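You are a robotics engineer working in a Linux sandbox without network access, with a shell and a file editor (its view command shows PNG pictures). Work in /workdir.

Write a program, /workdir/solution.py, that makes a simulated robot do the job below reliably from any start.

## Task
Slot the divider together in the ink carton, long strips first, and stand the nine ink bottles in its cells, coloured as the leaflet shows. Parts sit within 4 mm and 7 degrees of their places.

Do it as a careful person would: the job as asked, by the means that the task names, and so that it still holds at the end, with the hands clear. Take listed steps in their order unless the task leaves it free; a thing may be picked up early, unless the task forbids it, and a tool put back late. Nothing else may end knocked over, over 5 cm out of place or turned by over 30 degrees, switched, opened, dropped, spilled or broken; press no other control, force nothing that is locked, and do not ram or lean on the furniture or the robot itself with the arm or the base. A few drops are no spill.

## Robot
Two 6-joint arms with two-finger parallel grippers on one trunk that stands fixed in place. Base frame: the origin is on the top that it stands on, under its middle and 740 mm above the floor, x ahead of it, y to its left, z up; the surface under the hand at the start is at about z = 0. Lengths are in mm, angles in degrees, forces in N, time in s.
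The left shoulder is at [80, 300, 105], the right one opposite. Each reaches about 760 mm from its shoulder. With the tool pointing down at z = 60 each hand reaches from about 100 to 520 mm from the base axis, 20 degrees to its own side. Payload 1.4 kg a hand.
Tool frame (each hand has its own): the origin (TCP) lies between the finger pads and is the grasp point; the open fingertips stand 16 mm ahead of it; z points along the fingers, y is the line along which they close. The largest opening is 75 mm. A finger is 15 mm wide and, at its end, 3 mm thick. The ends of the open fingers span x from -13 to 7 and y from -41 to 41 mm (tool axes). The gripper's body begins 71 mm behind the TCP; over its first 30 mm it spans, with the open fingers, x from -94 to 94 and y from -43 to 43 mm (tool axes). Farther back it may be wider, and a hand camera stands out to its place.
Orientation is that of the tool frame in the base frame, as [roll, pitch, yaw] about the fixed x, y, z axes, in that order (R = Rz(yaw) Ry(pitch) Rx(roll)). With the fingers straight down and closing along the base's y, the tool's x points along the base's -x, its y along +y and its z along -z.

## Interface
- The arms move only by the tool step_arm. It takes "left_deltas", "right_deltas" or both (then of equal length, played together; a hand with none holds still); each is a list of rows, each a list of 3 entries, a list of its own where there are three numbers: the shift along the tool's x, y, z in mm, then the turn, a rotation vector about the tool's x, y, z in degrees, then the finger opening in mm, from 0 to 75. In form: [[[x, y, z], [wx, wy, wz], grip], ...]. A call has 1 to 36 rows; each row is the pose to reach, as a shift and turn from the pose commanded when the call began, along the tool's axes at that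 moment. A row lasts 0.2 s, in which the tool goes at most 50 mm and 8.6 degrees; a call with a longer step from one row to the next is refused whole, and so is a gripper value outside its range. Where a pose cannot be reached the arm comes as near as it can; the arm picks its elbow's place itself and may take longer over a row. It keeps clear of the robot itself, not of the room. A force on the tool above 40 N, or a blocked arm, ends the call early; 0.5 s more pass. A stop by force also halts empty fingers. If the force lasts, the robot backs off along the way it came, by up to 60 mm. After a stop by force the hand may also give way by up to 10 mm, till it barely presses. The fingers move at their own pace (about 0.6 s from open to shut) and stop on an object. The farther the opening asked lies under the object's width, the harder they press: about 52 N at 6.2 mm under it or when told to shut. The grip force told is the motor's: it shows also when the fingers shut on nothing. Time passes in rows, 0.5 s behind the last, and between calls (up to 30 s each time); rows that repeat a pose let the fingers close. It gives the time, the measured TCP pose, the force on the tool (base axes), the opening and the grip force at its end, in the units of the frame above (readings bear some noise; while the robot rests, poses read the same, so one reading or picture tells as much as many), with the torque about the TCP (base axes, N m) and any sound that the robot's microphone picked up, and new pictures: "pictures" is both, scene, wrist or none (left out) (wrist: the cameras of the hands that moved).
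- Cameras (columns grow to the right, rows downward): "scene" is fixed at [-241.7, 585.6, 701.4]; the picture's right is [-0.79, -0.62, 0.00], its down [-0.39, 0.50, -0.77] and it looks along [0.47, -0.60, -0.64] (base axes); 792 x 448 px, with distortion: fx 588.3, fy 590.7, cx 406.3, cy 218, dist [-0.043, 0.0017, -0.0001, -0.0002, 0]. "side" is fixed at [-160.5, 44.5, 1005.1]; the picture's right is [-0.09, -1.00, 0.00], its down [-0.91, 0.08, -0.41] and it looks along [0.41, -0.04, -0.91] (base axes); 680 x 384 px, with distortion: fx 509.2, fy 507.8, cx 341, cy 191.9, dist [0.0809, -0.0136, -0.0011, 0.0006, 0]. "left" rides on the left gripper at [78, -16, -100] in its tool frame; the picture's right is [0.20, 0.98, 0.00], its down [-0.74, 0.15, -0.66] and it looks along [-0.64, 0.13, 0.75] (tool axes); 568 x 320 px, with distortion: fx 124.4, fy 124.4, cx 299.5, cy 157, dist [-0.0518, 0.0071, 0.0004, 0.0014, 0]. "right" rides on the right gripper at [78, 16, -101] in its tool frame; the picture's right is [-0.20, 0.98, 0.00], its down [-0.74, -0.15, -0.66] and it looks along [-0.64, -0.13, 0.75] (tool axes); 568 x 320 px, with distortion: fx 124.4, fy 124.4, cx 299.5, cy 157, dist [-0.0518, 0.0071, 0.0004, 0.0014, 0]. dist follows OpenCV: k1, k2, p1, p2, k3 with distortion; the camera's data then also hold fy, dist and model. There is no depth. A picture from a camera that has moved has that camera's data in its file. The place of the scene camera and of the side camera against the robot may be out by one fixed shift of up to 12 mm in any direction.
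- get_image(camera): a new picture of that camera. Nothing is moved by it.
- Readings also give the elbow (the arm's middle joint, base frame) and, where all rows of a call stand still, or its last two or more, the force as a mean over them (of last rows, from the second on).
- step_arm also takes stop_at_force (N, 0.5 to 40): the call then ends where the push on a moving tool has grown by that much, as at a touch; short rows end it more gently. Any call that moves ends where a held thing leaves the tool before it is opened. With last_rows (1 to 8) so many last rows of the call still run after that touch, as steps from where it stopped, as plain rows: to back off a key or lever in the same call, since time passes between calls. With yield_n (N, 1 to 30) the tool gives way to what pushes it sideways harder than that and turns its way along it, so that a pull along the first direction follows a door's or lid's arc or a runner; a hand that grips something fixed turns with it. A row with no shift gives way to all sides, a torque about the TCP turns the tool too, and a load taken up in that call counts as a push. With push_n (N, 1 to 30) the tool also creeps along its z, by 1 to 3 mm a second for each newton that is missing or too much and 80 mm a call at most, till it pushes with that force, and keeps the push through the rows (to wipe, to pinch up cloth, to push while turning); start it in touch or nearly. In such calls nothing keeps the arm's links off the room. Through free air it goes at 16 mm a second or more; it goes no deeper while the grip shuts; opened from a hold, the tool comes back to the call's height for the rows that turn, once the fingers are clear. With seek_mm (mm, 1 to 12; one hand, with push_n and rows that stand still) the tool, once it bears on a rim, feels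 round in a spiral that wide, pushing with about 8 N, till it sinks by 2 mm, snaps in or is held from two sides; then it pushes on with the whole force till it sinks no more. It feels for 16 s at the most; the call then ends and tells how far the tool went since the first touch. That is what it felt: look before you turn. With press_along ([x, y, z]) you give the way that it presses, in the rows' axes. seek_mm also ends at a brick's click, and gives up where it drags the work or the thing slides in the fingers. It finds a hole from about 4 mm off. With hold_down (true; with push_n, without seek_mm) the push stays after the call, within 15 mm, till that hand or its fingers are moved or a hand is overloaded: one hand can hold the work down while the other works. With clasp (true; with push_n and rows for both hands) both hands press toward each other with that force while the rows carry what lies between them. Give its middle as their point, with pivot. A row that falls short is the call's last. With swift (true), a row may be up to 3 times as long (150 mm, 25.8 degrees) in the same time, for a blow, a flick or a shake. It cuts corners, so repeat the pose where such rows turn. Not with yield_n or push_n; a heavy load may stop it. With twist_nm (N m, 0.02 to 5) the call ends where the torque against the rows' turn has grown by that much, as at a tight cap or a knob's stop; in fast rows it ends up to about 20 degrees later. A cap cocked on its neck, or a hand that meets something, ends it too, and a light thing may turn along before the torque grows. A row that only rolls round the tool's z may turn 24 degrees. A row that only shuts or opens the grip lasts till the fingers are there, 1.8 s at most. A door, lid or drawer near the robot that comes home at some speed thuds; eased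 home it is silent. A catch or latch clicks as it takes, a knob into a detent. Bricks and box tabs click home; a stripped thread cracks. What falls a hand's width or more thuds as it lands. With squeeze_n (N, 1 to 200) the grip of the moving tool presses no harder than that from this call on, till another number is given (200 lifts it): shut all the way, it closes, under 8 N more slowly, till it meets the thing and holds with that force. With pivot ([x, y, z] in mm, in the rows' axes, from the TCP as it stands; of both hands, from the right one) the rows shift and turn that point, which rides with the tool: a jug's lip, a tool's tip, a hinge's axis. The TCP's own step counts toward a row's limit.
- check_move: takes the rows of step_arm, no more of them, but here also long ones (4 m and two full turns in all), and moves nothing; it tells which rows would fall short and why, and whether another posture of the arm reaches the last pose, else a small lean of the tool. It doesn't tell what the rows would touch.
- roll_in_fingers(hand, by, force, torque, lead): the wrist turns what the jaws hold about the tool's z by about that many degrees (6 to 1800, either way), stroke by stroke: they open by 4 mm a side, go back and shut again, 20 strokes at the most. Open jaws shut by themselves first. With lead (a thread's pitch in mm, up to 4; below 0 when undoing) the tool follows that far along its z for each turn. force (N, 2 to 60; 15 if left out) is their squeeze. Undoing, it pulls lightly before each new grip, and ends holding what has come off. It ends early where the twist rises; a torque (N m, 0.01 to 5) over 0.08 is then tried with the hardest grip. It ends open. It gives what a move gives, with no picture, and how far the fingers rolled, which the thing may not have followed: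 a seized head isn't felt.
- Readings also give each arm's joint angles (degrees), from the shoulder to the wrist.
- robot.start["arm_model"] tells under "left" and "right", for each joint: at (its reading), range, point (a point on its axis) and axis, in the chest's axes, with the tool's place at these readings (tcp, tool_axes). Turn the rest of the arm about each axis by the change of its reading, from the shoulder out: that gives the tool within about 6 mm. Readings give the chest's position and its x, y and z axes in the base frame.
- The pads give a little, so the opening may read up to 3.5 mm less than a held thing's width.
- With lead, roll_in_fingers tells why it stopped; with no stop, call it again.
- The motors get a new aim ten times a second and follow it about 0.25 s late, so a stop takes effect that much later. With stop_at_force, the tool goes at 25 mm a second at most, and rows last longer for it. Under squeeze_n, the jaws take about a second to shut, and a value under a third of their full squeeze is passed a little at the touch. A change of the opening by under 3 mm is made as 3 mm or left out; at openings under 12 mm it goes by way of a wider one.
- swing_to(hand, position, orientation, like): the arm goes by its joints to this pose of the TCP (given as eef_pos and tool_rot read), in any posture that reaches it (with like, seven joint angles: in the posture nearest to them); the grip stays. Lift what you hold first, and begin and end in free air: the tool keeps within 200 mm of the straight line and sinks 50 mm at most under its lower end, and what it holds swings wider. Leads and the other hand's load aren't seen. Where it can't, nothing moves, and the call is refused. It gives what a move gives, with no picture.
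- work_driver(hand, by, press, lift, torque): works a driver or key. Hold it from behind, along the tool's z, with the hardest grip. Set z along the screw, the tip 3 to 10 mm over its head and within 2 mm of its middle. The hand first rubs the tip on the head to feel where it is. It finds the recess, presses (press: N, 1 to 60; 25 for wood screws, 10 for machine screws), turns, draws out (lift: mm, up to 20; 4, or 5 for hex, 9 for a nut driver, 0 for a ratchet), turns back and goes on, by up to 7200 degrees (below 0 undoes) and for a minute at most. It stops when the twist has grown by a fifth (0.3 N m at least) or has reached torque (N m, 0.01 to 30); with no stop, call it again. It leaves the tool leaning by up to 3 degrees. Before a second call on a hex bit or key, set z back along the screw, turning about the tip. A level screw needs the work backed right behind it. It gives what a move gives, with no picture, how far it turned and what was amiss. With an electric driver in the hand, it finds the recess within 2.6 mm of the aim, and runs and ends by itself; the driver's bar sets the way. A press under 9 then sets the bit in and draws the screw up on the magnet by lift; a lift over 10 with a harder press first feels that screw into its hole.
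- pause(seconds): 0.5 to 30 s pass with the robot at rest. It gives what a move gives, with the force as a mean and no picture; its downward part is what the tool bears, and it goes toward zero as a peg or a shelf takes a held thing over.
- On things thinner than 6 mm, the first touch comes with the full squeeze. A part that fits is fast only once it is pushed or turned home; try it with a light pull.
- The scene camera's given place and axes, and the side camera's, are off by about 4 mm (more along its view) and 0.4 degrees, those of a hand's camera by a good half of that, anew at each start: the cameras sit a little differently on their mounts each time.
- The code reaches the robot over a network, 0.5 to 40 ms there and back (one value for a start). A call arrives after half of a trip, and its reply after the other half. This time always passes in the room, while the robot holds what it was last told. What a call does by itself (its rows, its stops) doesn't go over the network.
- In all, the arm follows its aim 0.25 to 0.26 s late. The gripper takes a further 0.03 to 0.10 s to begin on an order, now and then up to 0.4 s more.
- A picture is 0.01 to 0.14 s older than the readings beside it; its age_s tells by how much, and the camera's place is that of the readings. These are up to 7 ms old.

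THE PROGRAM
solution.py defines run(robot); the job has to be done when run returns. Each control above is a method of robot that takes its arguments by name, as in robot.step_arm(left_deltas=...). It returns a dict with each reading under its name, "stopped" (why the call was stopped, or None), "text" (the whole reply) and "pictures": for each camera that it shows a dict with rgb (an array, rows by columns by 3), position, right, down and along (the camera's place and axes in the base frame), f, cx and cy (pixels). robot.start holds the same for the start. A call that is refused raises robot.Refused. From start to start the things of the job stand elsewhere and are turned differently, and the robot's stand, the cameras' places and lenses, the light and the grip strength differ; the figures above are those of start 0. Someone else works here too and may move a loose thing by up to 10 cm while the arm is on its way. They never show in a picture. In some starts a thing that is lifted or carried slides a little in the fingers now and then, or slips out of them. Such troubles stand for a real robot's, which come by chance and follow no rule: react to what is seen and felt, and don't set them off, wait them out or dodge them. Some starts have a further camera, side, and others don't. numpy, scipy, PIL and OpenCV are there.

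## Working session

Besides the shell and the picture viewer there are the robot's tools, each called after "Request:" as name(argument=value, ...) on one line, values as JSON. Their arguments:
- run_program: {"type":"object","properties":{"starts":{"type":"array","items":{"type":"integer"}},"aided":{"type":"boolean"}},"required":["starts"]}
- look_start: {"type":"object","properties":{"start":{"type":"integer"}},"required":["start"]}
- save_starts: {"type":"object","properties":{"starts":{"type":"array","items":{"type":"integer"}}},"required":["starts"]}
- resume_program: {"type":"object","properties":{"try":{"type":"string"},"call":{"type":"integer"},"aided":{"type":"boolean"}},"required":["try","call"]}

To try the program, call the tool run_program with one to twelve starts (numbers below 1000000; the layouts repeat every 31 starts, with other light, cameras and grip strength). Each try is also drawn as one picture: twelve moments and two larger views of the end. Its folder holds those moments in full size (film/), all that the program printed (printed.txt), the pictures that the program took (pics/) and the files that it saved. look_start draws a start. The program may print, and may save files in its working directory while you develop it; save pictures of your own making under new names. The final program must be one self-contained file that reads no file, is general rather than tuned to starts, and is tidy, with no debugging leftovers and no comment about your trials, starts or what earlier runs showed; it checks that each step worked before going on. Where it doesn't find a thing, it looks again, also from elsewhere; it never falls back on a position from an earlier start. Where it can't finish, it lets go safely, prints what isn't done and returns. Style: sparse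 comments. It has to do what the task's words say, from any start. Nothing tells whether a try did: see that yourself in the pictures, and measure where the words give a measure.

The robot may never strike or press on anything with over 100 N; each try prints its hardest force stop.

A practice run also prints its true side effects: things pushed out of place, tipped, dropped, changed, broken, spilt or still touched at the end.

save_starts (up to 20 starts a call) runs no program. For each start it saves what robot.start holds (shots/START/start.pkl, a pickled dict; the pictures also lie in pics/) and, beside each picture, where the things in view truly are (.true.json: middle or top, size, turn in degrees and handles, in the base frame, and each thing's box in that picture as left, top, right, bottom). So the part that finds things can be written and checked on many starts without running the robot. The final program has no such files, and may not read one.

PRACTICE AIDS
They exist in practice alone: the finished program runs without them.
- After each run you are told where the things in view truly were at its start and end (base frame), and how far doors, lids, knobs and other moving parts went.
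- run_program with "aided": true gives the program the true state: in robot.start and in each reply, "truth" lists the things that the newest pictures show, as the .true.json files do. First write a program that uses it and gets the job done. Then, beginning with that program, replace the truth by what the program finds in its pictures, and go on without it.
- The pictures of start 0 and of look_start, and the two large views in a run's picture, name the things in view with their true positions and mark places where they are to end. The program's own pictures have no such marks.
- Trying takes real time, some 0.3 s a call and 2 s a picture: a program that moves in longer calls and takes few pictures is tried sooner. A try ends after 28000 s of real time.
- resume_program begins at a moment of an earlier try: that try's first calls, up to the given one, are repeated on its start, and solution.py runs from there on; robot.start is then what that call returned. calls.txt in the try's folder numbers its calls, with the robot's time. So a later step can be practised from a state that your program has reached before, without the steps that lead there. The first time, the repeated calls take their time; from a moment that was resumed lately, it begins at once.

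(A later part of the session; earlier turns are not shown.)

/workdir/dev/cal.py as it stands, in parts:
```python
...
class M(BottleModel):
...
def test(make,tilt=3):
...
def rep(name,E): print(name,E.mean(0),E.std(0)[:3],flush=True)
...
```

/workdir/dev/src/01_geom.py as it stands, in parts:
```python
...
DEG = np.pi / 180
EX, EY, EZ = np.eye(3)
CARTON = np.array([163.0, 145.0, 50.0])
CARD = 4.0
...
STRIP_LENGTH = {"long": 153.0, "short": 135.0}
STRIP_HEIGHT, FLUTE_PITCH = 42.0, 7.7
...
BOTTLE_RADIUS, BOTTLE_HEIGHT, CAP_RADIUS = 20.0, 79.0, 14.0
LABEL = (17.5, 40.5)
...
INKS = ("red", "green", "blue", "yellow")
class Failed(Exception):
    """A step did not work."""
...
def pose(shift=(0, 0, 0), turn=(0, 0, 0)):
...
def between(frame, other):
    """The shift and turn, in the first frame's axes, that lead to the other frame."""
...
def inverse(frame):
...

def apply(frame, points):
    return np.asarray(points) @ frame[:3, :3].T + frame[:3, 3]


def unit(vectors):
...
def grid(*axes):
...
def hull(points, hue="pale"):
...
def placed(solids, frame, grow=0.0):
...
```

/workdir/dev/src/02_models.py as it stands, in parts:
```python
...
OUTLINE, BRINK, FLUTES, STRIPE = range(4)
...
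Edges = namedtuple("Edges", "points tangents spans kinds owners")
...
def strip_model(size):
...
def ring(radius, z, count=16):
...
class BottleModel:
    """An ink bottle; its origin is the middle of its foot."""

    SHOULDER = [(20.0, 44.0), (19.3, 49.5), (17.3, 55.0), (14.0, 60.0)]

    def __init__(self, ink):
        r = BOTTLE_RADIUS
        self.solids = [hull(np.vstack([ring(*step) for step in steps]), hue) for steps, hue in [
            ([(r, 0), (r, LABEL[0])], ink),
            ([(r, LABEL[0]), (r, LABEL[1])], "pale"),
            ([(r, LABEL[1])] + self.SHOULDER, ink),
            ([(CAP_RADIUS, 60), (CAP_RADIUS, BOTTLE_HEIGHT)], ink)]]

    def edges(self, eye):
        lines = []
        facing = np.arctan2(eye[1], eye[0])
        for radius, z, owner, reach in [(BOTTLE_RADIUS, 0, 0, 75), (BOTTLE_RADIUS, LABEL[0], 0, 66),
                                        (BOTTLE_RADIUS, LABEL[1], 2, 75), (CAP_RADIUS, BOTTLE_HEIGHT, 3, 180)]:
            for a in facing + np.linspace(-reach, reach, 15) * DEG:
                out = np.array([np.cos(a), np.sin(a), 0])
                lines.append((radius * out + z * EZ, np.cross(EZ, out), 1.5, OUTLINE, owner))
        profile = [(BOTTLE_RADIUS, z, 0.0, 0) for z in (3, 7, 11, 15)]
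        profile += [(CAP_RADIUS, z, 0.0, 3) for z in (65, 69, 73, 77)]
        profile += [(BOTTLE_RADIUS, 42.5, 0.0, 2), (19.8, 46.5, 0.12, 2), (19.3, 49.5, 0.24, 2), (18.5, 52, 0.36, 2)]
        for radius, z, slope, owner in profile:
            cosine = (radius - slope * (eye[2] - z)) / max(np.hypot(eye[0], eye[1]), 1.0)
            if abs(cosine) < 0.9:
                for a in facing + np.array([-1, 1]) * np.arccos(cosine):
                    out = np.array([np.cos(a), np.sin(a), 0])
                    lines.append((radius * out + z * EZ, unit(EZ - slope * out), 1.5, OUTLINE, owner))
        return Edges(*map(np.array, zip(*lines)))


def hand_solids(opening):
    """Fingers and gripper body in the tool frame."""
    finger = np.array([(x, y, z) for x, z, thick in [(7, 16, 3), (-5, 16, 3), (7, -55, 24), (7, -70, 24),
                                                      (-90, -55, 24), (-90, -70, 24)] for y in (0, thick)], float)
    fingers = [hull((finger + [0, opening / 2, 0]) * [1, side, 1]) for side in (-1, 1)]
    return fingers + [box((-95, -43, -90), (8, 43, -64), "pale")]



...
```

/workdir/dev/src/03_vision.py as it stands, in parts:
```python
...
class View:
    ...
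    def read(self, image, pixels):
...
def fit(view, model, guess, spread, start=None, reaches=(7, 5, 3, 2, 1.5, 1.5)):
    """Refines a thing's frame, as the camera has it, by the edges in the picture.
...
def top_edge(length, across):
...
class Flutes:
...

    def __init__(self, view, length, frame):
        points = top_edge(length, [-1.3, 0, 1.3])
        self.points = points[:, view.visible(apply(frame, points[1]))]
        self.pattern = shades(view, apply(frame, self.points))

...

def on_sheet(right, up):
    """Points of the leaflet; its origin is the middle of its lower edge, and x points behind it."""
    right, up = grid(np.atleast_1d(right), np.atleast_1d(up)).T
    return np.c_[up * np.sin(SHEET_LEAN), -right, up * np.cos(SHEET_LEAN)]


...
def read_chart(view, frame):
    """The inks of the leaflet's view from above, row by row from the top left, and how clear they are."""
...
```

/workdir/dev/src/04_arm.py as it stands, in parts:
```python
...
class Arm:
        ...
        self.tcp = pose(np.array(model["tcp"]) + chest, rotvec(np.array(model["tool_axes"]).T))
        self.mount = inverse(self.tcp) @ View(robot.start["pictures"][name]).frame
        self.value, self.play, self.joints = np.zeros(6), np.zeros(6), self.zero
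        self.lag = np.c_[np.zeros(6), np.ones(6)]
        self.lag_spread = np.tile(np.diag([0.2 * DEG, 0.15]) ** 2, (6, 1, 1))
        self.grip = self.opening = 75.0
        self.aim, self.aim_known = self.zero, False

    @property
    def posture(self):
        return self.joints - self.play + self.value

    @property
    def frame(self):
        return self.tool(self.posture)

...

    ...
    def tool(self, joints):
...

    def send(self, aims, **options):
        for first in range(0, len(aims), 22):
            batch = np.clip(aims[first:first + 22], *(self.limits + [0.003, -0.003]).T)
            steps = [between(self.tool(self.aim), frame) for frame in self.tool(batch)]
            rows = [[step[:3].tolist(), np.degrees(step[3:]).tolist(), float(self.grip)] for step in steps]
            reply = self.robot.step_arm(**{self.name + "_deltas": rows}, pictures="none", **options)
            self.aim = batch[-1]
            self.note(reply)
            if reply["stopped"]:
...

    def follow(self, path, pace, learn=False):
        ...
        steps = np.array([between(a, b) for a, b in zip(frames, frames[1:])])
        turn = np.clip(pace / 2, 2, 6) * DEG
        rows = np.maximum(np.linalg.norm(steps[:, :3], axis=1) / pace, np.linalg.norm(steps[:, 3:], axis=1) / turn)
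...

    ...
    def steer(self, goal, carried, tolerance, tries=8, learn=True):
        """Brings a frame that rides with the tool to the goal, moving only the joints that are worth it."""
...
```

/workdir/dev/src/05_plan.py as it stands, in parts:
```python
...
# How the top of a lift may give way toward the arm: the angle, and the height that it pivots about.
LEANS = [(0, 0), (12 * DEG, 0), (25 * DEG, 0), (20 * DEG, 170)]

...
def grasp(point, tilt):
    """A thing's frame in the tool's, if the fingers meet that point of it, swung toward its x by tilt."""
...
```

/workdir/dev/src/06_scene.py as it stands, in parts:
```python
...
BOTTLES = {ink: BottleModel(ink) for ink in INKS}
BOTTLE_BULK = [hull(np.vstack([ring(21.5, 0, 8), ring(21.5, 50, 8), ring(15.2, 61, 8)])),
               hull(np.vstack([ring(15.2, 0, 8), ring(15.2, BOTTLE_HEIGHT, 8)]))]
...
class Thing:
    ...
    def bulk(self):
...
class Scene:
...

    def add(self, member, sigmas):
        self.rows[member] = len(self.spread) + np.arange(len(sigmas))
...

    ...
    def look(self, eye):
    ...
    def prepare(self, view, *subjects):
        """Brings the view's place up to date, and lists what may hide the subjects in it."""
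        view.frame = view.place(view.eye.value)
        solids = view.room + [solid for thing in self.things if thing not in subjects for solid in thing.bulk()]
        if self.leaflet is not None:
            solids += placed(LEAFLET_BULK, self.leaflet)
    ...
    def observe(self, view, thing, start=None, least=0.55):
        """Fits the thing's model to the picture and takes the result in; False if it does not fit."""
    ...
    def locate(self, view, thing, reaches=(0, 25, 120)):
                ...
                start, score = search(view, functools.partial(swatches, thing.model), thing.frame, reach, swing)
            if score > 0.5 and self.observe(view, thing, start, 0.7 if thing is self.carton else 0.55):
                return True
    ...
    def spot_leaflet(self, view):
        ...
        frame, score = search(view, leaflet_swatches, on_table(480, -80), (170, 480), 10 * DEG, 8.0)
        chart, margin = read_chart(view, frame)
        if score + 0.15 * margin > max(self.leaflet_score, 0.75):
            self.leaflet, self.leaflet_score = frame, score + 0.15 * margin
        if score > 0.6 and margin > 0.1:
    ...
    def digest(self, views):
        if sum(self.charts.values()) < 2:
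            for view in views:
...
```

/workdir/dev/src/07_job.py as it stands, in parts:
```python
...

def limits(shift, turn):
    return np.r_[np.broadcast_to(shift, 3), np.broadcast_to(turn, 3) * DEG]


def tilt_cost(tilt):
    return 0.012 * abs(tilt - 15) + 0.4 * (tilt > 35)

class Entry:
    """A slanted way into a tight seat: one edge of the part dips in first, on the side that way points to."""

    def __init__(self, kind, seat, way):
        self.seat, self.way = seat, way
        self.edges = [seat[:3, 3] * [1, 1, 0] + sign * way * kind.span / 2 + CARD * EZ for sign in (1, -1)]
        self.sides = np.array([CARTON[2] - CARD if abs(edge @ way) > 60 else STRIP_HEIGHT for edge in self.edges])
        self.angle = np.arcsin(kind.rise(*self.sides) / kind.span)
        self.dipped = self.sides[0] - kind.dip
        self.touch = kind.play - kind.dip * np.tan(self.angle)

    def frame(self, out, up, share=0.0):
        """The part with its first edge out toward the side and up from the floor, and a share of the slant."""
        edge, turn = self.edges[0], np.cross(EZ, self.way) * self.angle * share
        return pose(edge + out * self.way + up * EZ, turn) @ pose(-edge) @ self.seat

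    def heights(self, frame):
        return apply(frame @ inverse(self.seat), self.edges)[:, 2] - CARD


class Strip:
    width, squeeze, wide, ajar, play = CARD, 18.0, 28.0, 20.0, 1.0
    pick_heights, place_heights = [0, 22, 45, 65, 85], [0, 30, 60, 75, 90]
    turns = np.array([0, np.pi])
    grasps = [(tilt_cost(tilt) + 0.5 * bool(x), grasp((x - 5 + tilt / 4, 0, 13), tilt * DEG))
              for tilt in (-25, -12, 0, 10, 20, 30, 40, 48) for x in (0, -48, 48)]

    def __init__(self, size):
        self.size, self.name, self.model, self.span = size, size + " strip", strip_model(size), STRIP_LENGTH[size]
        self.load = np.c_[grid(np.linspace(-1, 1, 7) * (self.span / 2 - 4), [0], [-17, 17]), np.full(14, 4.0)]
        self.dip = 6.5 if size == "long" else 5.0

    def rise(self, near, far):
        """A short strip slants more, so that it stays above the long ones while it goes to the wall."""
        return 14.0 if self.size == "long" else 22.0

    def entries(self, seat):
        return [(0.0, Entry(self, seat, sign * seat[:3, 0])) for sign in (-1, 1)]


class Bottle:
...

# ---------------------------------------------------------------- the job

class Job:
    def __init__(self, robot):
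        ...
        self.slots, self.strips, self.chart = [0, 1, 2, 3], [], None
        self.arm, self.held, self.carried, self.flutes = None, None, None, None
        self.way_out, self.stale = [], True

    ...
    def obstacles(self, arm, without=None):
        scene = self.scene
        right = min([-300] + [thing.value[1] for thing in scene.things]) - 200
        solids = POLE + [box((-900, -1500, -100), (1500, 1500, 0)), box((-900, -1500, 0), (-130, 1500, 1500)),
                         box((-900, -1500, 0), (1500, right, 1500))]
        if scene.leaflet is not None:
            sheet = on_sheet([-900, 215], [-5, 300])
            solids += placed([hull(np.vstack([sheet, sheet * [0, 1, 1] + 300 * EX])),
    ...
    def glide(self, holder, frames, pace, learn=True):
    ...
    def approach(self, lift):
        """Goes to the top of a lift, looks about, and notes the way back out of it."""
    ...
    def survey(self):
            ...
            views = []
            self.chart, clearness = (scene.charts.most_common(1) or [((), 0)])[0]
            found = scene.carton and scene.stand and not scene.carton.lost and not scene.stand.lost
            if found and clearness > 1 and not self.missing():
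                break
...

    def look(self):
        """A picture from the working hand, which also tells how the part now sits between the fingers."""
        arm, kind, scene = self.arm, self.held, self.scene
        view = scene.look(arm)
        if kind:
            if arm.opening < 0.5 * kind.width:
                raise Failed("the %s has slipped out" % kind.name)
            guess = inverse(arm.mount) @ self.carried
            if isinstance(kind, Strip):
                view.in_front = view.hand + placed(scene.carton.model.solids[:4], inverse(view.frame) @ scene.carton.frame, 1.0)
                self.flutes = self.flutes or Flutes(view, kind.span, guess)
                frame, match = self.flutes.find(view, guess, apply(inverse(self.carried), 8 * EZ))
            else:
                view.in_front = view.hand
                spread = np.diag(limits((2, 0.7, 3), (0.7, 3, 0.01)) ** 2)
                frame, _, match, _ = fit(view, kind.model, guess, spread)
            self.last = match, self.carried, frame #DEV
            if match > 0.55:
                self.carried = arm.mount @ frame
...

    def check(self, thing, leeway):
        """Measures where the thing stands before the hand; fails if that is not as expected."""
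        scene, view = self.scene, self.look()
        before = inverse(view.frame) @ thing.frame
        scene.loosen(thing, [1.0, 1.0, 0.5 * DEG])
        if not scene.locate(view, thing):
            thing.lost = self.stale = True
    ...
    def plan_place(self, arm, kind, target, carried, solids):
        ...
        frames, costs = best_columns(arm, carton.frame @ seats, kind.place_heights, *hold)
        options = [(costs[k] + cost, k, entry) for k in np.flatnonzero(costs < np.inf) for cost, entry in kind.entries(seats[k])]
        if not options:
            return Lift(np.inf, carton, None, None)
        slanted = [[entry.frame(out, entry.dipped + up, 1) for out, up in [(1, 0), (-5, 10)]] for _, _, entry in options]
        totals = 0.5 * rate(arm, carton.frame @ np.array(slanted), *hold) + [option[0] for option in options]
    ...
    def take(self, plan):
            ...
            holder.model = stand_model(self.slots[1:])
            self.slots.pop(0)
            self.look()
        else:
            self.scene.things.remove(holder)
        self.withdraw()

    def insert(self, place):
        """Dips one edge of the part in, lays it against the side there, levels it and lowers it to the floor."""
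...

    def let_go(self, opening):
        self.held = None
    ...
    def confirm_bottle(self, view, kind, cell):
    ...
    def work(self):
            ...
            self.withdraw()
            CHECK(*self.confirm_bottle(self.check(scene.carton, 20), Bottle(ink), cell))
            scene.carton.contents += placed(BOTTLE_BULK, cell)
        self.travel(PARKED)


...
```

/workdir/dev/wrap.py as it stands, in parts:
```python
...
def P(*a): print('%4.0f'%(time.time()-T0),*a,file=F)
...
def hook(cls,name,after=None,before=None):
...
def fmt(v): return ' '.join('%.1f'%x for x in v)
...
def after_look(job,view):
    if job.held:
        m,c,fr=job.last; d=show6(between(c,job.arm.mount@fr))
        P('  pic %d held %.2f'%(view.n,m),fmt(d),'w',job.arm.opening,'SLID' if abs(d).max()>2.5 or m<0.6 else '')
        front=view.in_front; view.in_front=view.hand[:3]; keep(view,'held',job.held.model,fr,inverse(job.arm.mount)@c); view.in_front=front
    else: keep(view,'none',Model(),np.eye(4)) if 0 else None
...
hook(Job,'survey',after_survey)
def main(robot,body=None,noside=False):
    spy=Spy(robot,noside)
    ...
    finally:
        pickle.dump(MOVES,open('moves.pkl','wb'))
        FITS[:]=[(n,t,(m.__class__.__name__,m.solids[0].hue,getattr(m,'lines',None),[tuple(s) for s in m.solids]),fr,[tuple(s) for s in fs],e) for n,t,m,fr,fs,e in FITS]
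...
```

```bash
cd /workdir/dev; cat > z.py <<'E'
from cal import *
rings=[(20,0,0,75),(20,17.5,0,66),(20,40.5,2,75),(14,79,3,180)]
lum=[(20,0,0,75),(20,17.5,1,66),(20,40.5,1,75),(14,79,3,180)]
sh=[(20,42.5,0,2),(19.8,46.5,.12,2),(19.3,49.5,.24,2),(18.5,52,.36,2)]
runs=np.array([v[0] for v in V]); names=sorted(set(runs)); print([n[2]+'_'+n[9:] for n in names])
for name,p in [('base',dict(rings=rings,profile=sh)),('lum',dict(rings=lum,profile=sh)),('lum rings',dict(rings=lum,profile=[])),('lum notop',dict(rings=lum[:3],profile=[])),('lum nofoot',dict(rings=lum[1:],profile=[]))]:
    E=test(lambda h:M(h,p),0.5); rep(name,E)
    print('   ',np.array([E[runs==n,2].mean() for n in names]).round(1),np.array([E[runs==n,2].std() for n in names]).round(1))
E
time python3 z.py
```

```text
['6_0', '6_13', '6_20', '6_6', '7_2', '7_3', '7_4', '7_7', '7_9']
base [-0.06  0.27 -1.86  0.91 48.47] [0.66 0.79 1.89]
    [-0.7 -1.1 -0.2 -2.6 -3.  -2.9 -3.4 -1.9 -0.9] [1.4 1.4 1.  1.7 0.9 1.  0.9 1.5 2.2]
lum [-0.05  0.43 -1.63  0.92 48.69] [0.66 0.79 1.8 ]
    [-0.9 -1.1 -0.3 -2.2 -2.7 -2.6 -3.  -1.7 -0.6] [1.4 1.3 1.2 1.9 1.  1.  0.9 1.6 2.1]
lum rings [-0.02  0.47 -1.86  0.94 42.52] [0.65 0.79 1.62]
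    [-1.4 -1.1  0.3 -2.4 -2.7 -2.8 -3.  -1.8 -1.2] [1.4 1.1 1.3 1.9 0.9 1.  1.1 1.6 1.6]
lum notop [-0.02  0.42 -1.55  0.96 39.05] [0.65 0.83 1.69]
    [-0.7 -0.9 -0.1 -2.  -3.7 -2.1 -2.7 -1.3 -0.7] [1.7 1.2 1.2 1.3 1.2 1.1 1.7 1.8 1.6]
lum nofoot [ 0.01  0.47 -1.19  0.94 28.58] [0.61 0.81 1.88]
    [ 0.2 -0.5  1.2 -1.9 -2.1 -2.5 -2.6 -1.4 -0.2] [1.6 0.9 1.8 1.8 0.9 1.  1.  1.9 1.9]
real	0m16.941s
user	0m15.541s
sys	0m0.826s
```

```bash
cd /workdir/dev; cat > z.py <<'E'
from cal import *
lum=[(20,0,0,75),(20,17.5,1,66),(20,40.5,1,75),(14,79,3,180)]
E=test(lambda h:M(h,dict(rings=lum,profile=[])),0.5)
last=None; holds=[]
for (r,n,rgb,focal,centre,dist,front,hue,H,t,g),e in zip(D,E):
    if last is None or last[0]!=r or last[2]!=hue or n-last[1]>5: holds.append([])
    last=(r,n,hue); holds[-1].append((np.linalg.norm(t),np.linalg.norm(t)-e[2],r,n,hue))
dt=[];de=[]
for h in holds:
    a=np.array([x[:2] for x in h])
    if len(a)>1: d=a-a.mean(0); k=np.sqrt(len(a)/(len(a)-1)); dt+=list(d[:,0]*k); de+=list(d[:,1]*k)
print('within-hold scatter: via carton',np.std(dt),' bottle fit',np.std(de))
for ink in INKS: print(ink,np.mean([e[2] for e,d in zip(E,D) if d[7]==ink]))
print(' '.join('%s:%s%.1f'%(h[0][2][9:],h[0][4][0],np.mean([x[0]-x[1] for x in h])) for h in holds))
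E
time python3 z.py
```

```text
within-hold scatter: via carton 0.580552336540228  bottle fit 0.9242329763535443
red -2.0806315111221405
green -2.097316557204363
blue -1.1542681579972658
yellow -1.2793983511996365
0:b0.4 0:g-2.9 0:r-1.7 13:b0.6 13:g-0.9 13:r-1.9 13:g-1.7 13:y-1.3 13:g-2.2 20:b0.8 20:g-0.2 6:b-0.1 6:g-5.3 6:r-3.2 6:g-0.6 6:y-1.8 6:g-4.0 2:b-2.3 2:g-2.3 2:r-3.9 3:b-2.6 3:g-4.8 3:r-1.2 3:g-2.8 4:b-3.3 4:g-3.9 4:r-1.8 7:b-3.9 7:g-0.6 7:r-0.9 9:b0.2 9:g1.8 9:r-1.6 9:g-3.1 9:y-1.0 9:g-1.2 9:r-2.5 9:g-1.9
real	0m5.088s
user	0m4.552s
sys	0m0.663s
```

```bash
cd /workdir/dev; cp -r src src_bak2; cat > z.py <<'E'
from cal import *
sh=[(20,42.5,0,2),(19.8,46.5,.12,2),(19.3,49.5,.24,2),(18.5,52,.36,2)]; cap=[(13.5,z,0,3) for z in (65,69,73,77)]
for name,rings,prof in [('a',[(20,0.4,0,75),(20,17.5,1,66),(20,40.5,1,75),(13.4,79,3,180)],sh+cap),('b',[(19.8,0.4,0,75),(20,17.5,1,66),(20,40.5,1,75),(13.3,79,3,180)],sh+cap),('c',[(19.8,0.4,0,75),(20,17.5,1,66),(20,40.5,1,75),(13.3,79,3,180)],[]),('d',[(19.7,0.3,0,75),(20,17.5,0,66),(20,40.5,2,75),(13.3,79,3,180)],sh+cap)]:
    E=test(lambda h:M(h,dict(rings=rings,profile=prof)),0.5); rep(name,E)
E
python3 z.py
```

```text
a [-0.05  0.36 -1.01  0.93 49.64] [0.66 0.79 1.72]
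b [-0.05  0.35 -0.71  0.93 49.8 ] [0.67 0.79 1.73]
c [-0.02  0.36 -0.76  0.94 43.28] [0.66 0.79 1.68]
d [-0.05  0.23 -0.8   0.92 48.64] [0.66 0.8  1.79]
```

```bash
cd /workdir/dev; python3 - <<'E'
import re
def sub(f,a,b,n=1):
    s=open('src/'+f).read(); assert s.count(a)>=1,(f,a); open('src/'+f,'w').write(s.replace(a,b) if n==0 else s.replace(a,b,n))
s=open('src/02_models.py').read()
i=s.index('    SHOULDER = ['); j=s.index('def hand_solids')
s=s[:i]+'''    SHOULDER = [(20.0, 44.0), (19.3, 49.5), (17.3, 55.0), (14.0, 60.0)]
    # Rims as (radius, height, solid, half the arc in degrees), sides as (radius, height, slope, solid).
    RIMS = [(19.7, 0.5, 0, 75), (19.85, LABEL[0], 1, 66), (19.85, LABEL[1], 1, 75), (13.2, BOTTLE_HEIGHT, 3, 180)]
    SIDES = ([(20.0, z, 0.0, 0) for z in (3, 7, 11, 15)] + [(13.5, z, 0.0, 3) for z in (65, 69, 73, 77)]
             + [(19.9, 42.5, 0.0, 2), (19.7, 46.5, 0.12, 2), (19.2, 49.5, 0.24, 2), (18.4, 52, 0.36, 2)])

    def __init__(self, ink):
        r = BOTTLE_RADIUS
        self.solids = [hull(np.vstack([ring(*step) for step in steps]), hue) for steps, hue in [
            ([(r, 0), (r, LABEL[0])], ink),
            ([(r, LABEL[0]), (r, LABEL[1])], "pale"),
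            ([(r, LABEL[1])] + self.SHOULDER, ink),
            ([(CAP_RADIUS, 60), (CAP_RADIUS, BOTTLE_HEIGHT)], ink)]]

    def edges(self, eye):
        lines = []
        facing = np.arctan2(eye[1], eye[0])
        for radius, z, owner, reach in self.RIMS:
            for a in facing + np.linspace(-reach, reach, 15) * DEG:
                out = np.array([np.cos(a), np.sin(a), 0])
                lines.append((radius * out + z * EZ, np.cross(EZ, out), 1.5, OUTLINE, owner))
        for radius, z, slope, owner in self.SIDES:
            cosine = (radius - slope * (eye[2] - z)) / max(np.hypot(eye[0], eye[1]), 1.0)
            if abs(cosine) < 0.9:
                for a in facing + np.array([-1, 1]) * np.arccos(cosine):
                    out = np.array([np.cos(a), np.sin(a), 0])
                    lines.append((radius * out + z * EZ, unit(EZ - slope * out), 1.5, OUTLINE, owner))
        return Edges(*map(np.array, zip(*lines)))


'''+s[j:].replace('\n\n\n\n','\n\n\n')
open('src/02_models.py','w').write(s)
sub('01_geom.py','''def apply(frame''','''def limits(shift, turn):
    return np.r_[np.broadcast_to(shift, 3), np.broadcast_to(turn, 3) * DEG]


def apply(frame''')
sub('07_job.py','''def limits(shift, turn):
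    return np.r_[np.broadcast_to(shift, 3), np.broadcast_to(turn, 3) * DEG]


''','')
sub('03_vision.py','''    def __init__(self, view, length, frame):
        points = top_edge(length, [-1.3, 0, 1.3])''','''    def __init__(self, view, kind, frame):
        points = top_edge(kind.span, [-1.3, 0, 1.3])''')
sub('03_vision.py','''def on_sheet(right, up):''','''class Outline:
    """A held bottle's outline; it tells how the bottle has slid between the fingers."""

    def __init__(self, view, kind, frame):
        self.model = kind.model
        found = fit(view, self.model, frame, np.diag(limits((2, 1, 2), (0.7, 0.7, 0.01)) ** 2), reaches=(3, 2, 1.5, 1.5))
        self.offset = inverse(found.frame) @ frame if found.support > 0.55 else np.eye(4)

    def find(self, view, frame, pinch):
        pivot = np.r_[np.cross(pinch, EY), EY] * 3 * DEG
        spread = np.diag(limits((0.5, 0.4, 2.5), (0.3, 0.1, 0.01)) ** 2) + np.outer(pivot, pivot)
        found = fit(view, self.model, frame @ inverse(self.offset), spread)
        return found.frame @ self.offset, found.support * (found.count >= 12)


def on_sheet(right, up):''')
sub('06_scene.py','''        solids = view.room + [solid for thing in self.things if thing not in subjects for solid in thing.bulk()]
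''','''        solids = view.room + [solid for thing in self.things for solid in
                              (placed(thing.contents, thing.frame, 1.5) if thing in subjects else thing.bulk())]
''')
sub('06_scene.py','''            if score > 0.5 and self.observe(view, thing, start, 0.7 if thing is self.carton else 0.55):''','''            if score > 0.5 and self.observe(view, thing, start, 0.62 if thing is self.carton else 0.55):''')
sub('06_scene.py','''        chart, margin = read_chart(view, frame)
''','''        chart, margin = read_chart(view, frame)
        margin *= max(Counter(chart).values()) < 7
''')
sub('06_scene.py','''        if sum(self.charts.values()) < 2:''','''        if not self.chart_known:''')
sub('06_scene.py','''    def add(self, member, sigmas):''','''    @property
    def chart_known(self):
        return max(self.charts.values(), default=0) > 1

    def add(self, member, sigmas):''')
sub('05_plan.py','(0, 0), (12 * DEG, 0),','(0, 0), (5 * DEG, 0), (12 * DEG, 0),')
sub('04_arm.py','''    def send(self, aims, **options):
        for first in range(0, len(aims), 22):
            batch = np.clip(aims[first:first + 22], *(self.limits + [0.003, -0.003]).T)
''','''    def send(self, aims, **options):
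        aims = np.vstack([self.aim, np.clip(aims, *(self.limits + [0.003, -0.003]).T)])
        strides = [between(*self.tool(pair)) / limits(44, 7.5) for pair in zip(aims, aims[1:])]
        counts = [int(np.linalg.norm(stride.reshape(2, 3), axis=1).max()) + 1 for stride in strides]
        aims = np.vstack([np.linspace(a, b, n + 1)[1:] for a, b, n in zip(aims, aims[1:], counts)])
        for first in range(0, len(aims), 22):
            batch = aims[first:first + 22]
''')
sub('04_arm.py','turn = np.clip(pace / 2, 2, 6) * DEG','turn = np.clip(pace / 2, 1, 6) * DEG')

s=open('src/07_job.py').read()
i=s.index('class Entry:'); j=s.index('# ---------------------------------------------------------------- the job')
s=s[:i]+'''class Entry:
    """A slanted way into a tight seat: one edge of the part dips in first, on the side that way points to."""

    def __init__(self, kind, seat, way):
        self.kind, self.seat, self.way = kind, seat, way
        self.edges = [seat[:3, 3] * [1, 1, 0] + sign * way * kind.span / 2 + CARD * EZ for sign in (1, -1)]
        self.sides = np.array([CARTON[2] - CARD if abs(edge @ way) > 60 else STRIP_HEIGHT for edge in self.edges])
        self.angle = np.arcsin((kind.lead + self.sides[1] - self.sides[0]) / kind.span)

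    def frame(self, out, depth, share=1.0):
        """The part with a share of the slant, its first edge that deep and that far beyond touching the side."""
        angle = self.angle * share
        out += self.kind.play - max(depth, self.kind.dip) * np.tan(angle)
        shift = out * self.way + (self.sides[0] - depth) * EZ
        return pose(self.edges[0] + shift, np.cross(EZ, self.way) * angle) @ pose(-self.edges[0]) @ self.seat

    def depths(self, frame):
        """How far the first and the second edge lie below the tops of their sides."""
        return self.sides + CARD - apply(frame @ inverse(self.seat), self.edges)[:, 2]


class Strip:
    """lead is how much deeper than the second edge the first one goes in, and gap how far from its side."""

    width, squeeze, wide, ajar, tracker = CARD, 18.0, 28.0, 20.0, Flutes
    play, lead, dip, gap, push, late_slant = 1.0, 15.0, 5.5, 3.5, 1.5, 0.7
    pick_heights, place_heights = [0, 22, 45, 65, 85], [0, 30, 60, 75, 90]
    turns = np.array([0, np.pi])
    grasps = [(tilt_cost(tilt) + 0.5 * bool(x), grasp((x - 5 + tilt / 4, 0, 13), tilt * DEG))
              for tilt in (-25, -12, -6, 0, 10, 20, 30, 40, 48) for x in (0, -48, 48)]

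    def __init__(self, size):
        self.size, self.name, self.model, self.span = size, size + " strip", strip_model(size), STRIP_LENGTH[size]
        self.load = np.c_[grid(np.linspace(-1, 1, 7) * (self.span / 2 - 4), [0], [-17, 17]), np.full(14, 4.0)]

    def entries(self, seat):
        return [(0.0, Entry(self, seat, sign * seat[:3, 0])) for sign in (-1, 1)]


class Bottle:
    width, squeeze, wide, ajar, tracker = 2 * CAP_RADIUS, 45.0, 50.0, 36.0, Outline
    play, lead, dip, gap, push, late_slant = 1.5, 10.0, 5.0, 4.5, 2.0, 0.0
    pick_heights, place_heights = [0, 20, 40, 66, 92], [0, 27, 54, 73, 92]
    turns = np.arange(24) * 15 * DEG
    grasps = [(tilt_cost(tilt), grasp((0, 0, 70), tilt * DEG)) for tilt in (-12, -6, 0, 6, 12, 22, 32, 42, 50)]
    load = np.c_[np.vstack([ring(12, 7, 8), ring(12, 40, 8)]), np.full(16, 8.0)]
    span = 2 * BOTTLE_RADIUS

    def __init__(self, ink):
        self.ink, self.name, self.model = ink, ink + " bottle", BOTTLES[ink]

    def entries(self, seat):
        """The cells are tight along y only and are filled from +y on; the camera judges distance least well."""
        options = [Entry(self, seat, way) for way in (-EY, EY)]
        return [(12 * entry.angle ** 2 + 2.0 * (entry.way[1] > 0 and entry.sides[0] == STRIP_HEIGHT)
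                 + 0.4 * seat[1, 0] ** 2, entry) for entry in options]


'''+s[j:]
i=s.index('    def look(self):'); j=s.index('    def check(self')
s=s[:i]+'''    def look(self):
        """A picture from the working hand, which also tells how the part now sits between the fingers."""
        arm, kind, scene = self.arm, self.held, self.scene
        view = scene.look(arm)
        if kind:
            if arm.opening < 0.5 * kind.width:
                raise Failed("the %s has slipped out" % kind.name)
            scene.prepare(view)
            guess = inverse(arm.mount) @ self.carried
            self.tracker = self.tracker or kind.tracker(view, kind, guess)
            frame, match = self.tracker.find(view, guess, apply(inverse(self.carried), 8 * EZ))
            self.last = match, self.carried, frame, view.in_front #DEV
            if match > 0.55:
                self.carried = arm.mount @ frame
            view.hand = view.hand + placed(kind.model.solids, inverse(arm.mount) @ self.carried, 2.0)
        return view

'''+s[j:]
s=s.replace('self.flutes','self.tracker')
s=s.replace('''        scene, view = self.scene, self.look()
        before''','''        scene, view = self.scene, self.look()
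        if thing.name in INKS:
            scene.observe(view, scene.carton, least=0.7)
        before''')
s=s.replace("self.way_out, self.stale = [], True","self.way_out, self.stale, self.drift = [], True, np.zeros(3)")
s=s.replace('''        options = [(costs[k] + cost, k, entry) for k in np.flatnonzero(costs < np.inf) for cost, entry in kind.entries(seats[k])]''',
'''        options = [(costs[k] + cost + 0.15 * entry.way @ self.drift, k, entry)
                   for k in np.flatnonzero(costs < np.inf) for cost, entry in kind.entries(seats[k])]''')
s=s.replace("[[entry.frame(out, entry.dipped + up, 1) for out, up in [(1, 0), (-5, 10)]] for _, _, entry in options]","[[entry.frame(0, kind.lead), entry.frame(-kind.gap, -5)] for _, _, entry in options]")
s=s.replace('''            self.slots.pop(0)
            self.look()
        else:
            self.scene.things.remove(holder)
''','''            self.slots.pop(0)
        else:
            self.scene.things.remove(holder)
        self.look()
''')
i=s.index('    def insert(self, place):'); j=s.index('    def let_go(')
s=s[:i]+'''    def depths(self, entry):
        self.check(self.scene.carton, 20)
        return entry.depths(inverse(self.scene.carton.frame) @ self.arm.frame @ self.carried)

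    def enter(self, entry):
        """Dips the first edge in, lays it against its side, and goes on down till the second edge is in too."""
        kind, carton = self.held, self.scene.carton
        gap, dip, push = kind.gap, kind.dip, kind.push
        for _ in range(3):
            self.check(carton, 15)
            self.steer(carton, entry.frame(-gap, -5), (1.3, 1.3, 2.5), (1.2, 0.8, 1.2))
            dipped = entry.frame(-gap, dip)
            self.glide(carton, [dipped], 3.0)
            if self.depths(entry)[0] > dip / 2:
                self.steer(carton, dipped, (2.0, 1.5, 1.2), (1.5, 1.0, 1.5), tries=3, learn=False)
                deep = kind.lead + 3.5
                way = [entry.frame(push, dip + 0.5), entry.frame(push + 2.5, deep), entry.frame(push + 3.5, deep, kind.late_slant)]
                self.glide(carton, way, 2.0, False)
                self.drift += entry.way
                if self.depths(entry).min() > (deep - kind.lead * kind.late_slant) * 0.45:
                    return
                NOTE('second edge caught') #DEV
                self.glide(carton, [entry.frame(0, kind.lead - 2), entry.frame(0, dip)], 3.0, False)
                push += 1.5
            else:
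                NOTE('first edge caught') #DEV
                gap += 1.0
            self.glide(carton, [entry.frame(-gap, -5)], 4.0, False)
        raise Failed("the %s has caught on an edge" % kind.name)

    def insert(self, place):
        kind, carton, entry = self.held, place.holder, place.entry
        floor = entry.sides[0]

        def level(depth):
            return entry.frame(-kind.play, depth, 0)

        self.approach(place)
        self.glide(carton, [*place.frames[-2:-1], entry.frame(-kind.gap, -5)], 10.0)
        self.enter(entry)
        if isinstance(kind, Strip):
            depth = floor - (5 if kind.size == "long" else 25)
            self.glide(carton, [level(kind.lead + 3.5), level(depth)], 2.5, False)
            self.check(carton, 10)
            self.steer(carton, level(depth), (2, 1.0, 2.5), (1, 1.2, 0.8), tries=4, learn=False)
        for _ in range(3):
            self.glide(carton, [level(floor + 1.5)], 4.0, False)
            left = (entry.sides - self.depths(entry)).mean()
            if left < 1.5:
                break
        if left > 3.5:
            raise Failed("the %s does not go down" % kind.name)

'''+s[j:]
s=s.replace('''            CHECK(*self.confirm_bottle(self.check(scene.carton, 20), Bottle(ink), cell))
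            scene.carton.contents += placed(BOTTLE_BULK, cell)
''','''            scene.carton.contents += placed(BOTTLE_BULK, cell)
            CHECK(*self.confirm_bottle(self.check(scene.carton, 20), Bottle(ink), cell))
''')
s=s.replace('''        scene = self.scene
        scene.prepare(view)
        guess = inverse''','''        scene = self.scene
        contents = scene.carton.contents
        scene.carton.contents = contents[:-len(BOTTLE_BULK)]
        scene.prepare(view)
        scene.carton.contents = contents
        guess = inverse''')
s=s.replace('''            self.chart, clearness = (scene.charts.most_common(1) or [((), 0)])[0]
''','''            self.chart = max(scene.charts, key=scene.charts.get, default=())
''').replace("found and clearness > 1 and","found and scene.chart_known and")
open('src/07_job.py','w').write(s)

s=open('wrap.py').read()
s=s.replace("m,c,fr=job.last;","m,c,fr,fro=job.last;").replace("view.in_front=view.hand[:3];","view.in_front=fro;")
s=s.replace("def main(robot","""def dump(job,*a,**k):
    import copy
    sc=job.scene
    STATES.append((N[0],sc.robot.n,dict(arms=[(a.value,a.mount.copy(),a.joints,a.play) for a in sc.arms],things=[(t.name,t.value,t.score) for t in sc.things],leaflet=sc.leaflet,slots=list(job.slots),strips=len(job.strips),bottles=len(sc.carton.contents)//2,arm=job.arm and job.arm.name,drift=job.drift.copy())))
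STATES=[]
hook(Job,'choose',before=dump)
hook(Job,'depths',lambda job,r,*a:P('    depths',fmt(r)))
def main(robot""").replace("pickle.dump(MOVES,","pickle.dump(STATES,open('states.pkl','wb')); pickle.dump(MOVES,")
open('wrap.py','w').write(s)
E
time python3 ptest.py 7 0 1 2 9 13
```

```text
0 l10/1.4 l10/1.2 l20/2.5 l20/2.6 l22/1.5 l12/0.9 l22/1.2 r22*/2.5 r22*/2.1 r12*/2.6 r12/6.6 r22/1.2 r22/1.2 22s
real	2m14.202s
user	2m11.615s
sys	0m0.269s
```

```bash
cd /workdir/dev; python3 -c "import lib; print('ok')"; sed -n '/    def depths(self, entry)/,/    def let_go/p' src/07_job.py; ls ../runs | tail -3
```

```text
ok
    def depths(self, entry):
        self.check(self.scene.carton, 20)
        return entry.depths(inverse(self.scene.carton.frame) @ self.arm.frame @ self.carried)

    def enter(self, entry):
        """Dips the first edge in, lays it against its side, and goes on down till the second edge is in too."""
        kind, carton = self.held, self.scene.carton
        gap, dip, push = kind.gap, kind.dip, kind.push
        for _ in range(3):
            self.check(carton, 15)
            self.steer(carton, entry.frame(-gap, -5), (1.3, 1.3, 2.5), (1.2, 0.8, 1.2))
            dipped = entry.frame(-gap, dip)
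            self.glide(carton, [dipped], 3.0)
            if self.depths(entry)[0] > dip / 2:
                self.steer(carton, dipped, (2.0, 1.5, 1.2), (1.5, 1.0, 1.5), tries=3, learn=False)
                deep = kind.lead + 3.5
                way = [entry.frame(push, dip + 0.5), entry.frame(push + 2.5, deep), entry.frame(push + 3.5, deep, kind.late_slant)]
                self.glide(carton, way, 2.0, False)
                self.drift += entry.way
                if self.depths(entry).min() > (deep - kind.lead * kind.late_slant) * 0.45:
                    return
                NOTE('second edge caught') #DEV
                self.glide(carton, [entry.frame(0, kind.lead - 2), entry.frame(0, dip)], 3.0, False)
                push += 1.5
            else:
                NOTE('first edge caught') #DEV
                gap += 1.0
            self.glide(carton, [entry.frame(-gap, -5)], 4.0, False)
        raise Failed("the %s has caught on an edge" % kind.name)

    def insert(self, place):
        kind, carton, entry = self.held, place.holder, place.entry
        floor = entry.sides[0]

        def level(depth):
            return entry.frame(-kind.play, depth, 0)

        self.approach(place)
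        self.glide(carton, [*place.frames[-2:-1], entry.frame(-kind.gap, -5)], 10.0)
        self.enter(entry)
        if isinstance(kind, Strip):
            depth = floor - (5 if kind.size == "long" else 25)
            self.glide(carton, [level(kind.lead + 3.5), level(depth)], 2.5, False)
            self.check(carton, 10)
            self.steer(carton, level(depth), (2, 1.0, 2.5), (1, 1.2, 0.8), tries=4, learn=False)
        for _ in range(3):
            self.glide(carton, [level(floor + 1.5)], 4.0, False)
            left = (entry.sides - self.depths(entry)).mean()
            if left < 1.5:
                break
        if left > 3.5:
            raise Failed("the %s does not go down" % kind.name)

    def let_go(self, opening):
017_start7
017_start8
017_start9
```

```bash
cd /workdir/dev; python3 - <<'E'
s=open('src/07_job.py').read()
s=s.replace('''            self.glide(carton, [dipped], 3.0)
            if self.depths(entry)[0] > dip / 2:
                self.steer(carton, dipped, (2.0, 1.5, 1.2), (1.5, 1.0, 1.5), tries=3, learn=False)
''','''            self.glide(carton, [dipped], 3.0)
            self.steer(carton, dipped, (2.0, 2.0, 1.2), 1.5, tries=2, learn=False)
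            if self.depths(entry)[0] > dip / 2:
                self.steer(carton, dipped, (2.0, 1.5, 1.4), (1.5, 1.0, 1.5), tries=2, learn=False)
''')
open('src/07_job.py','w').write(s)
E
python3 -c "import lib"
```

```text
(no output)
```

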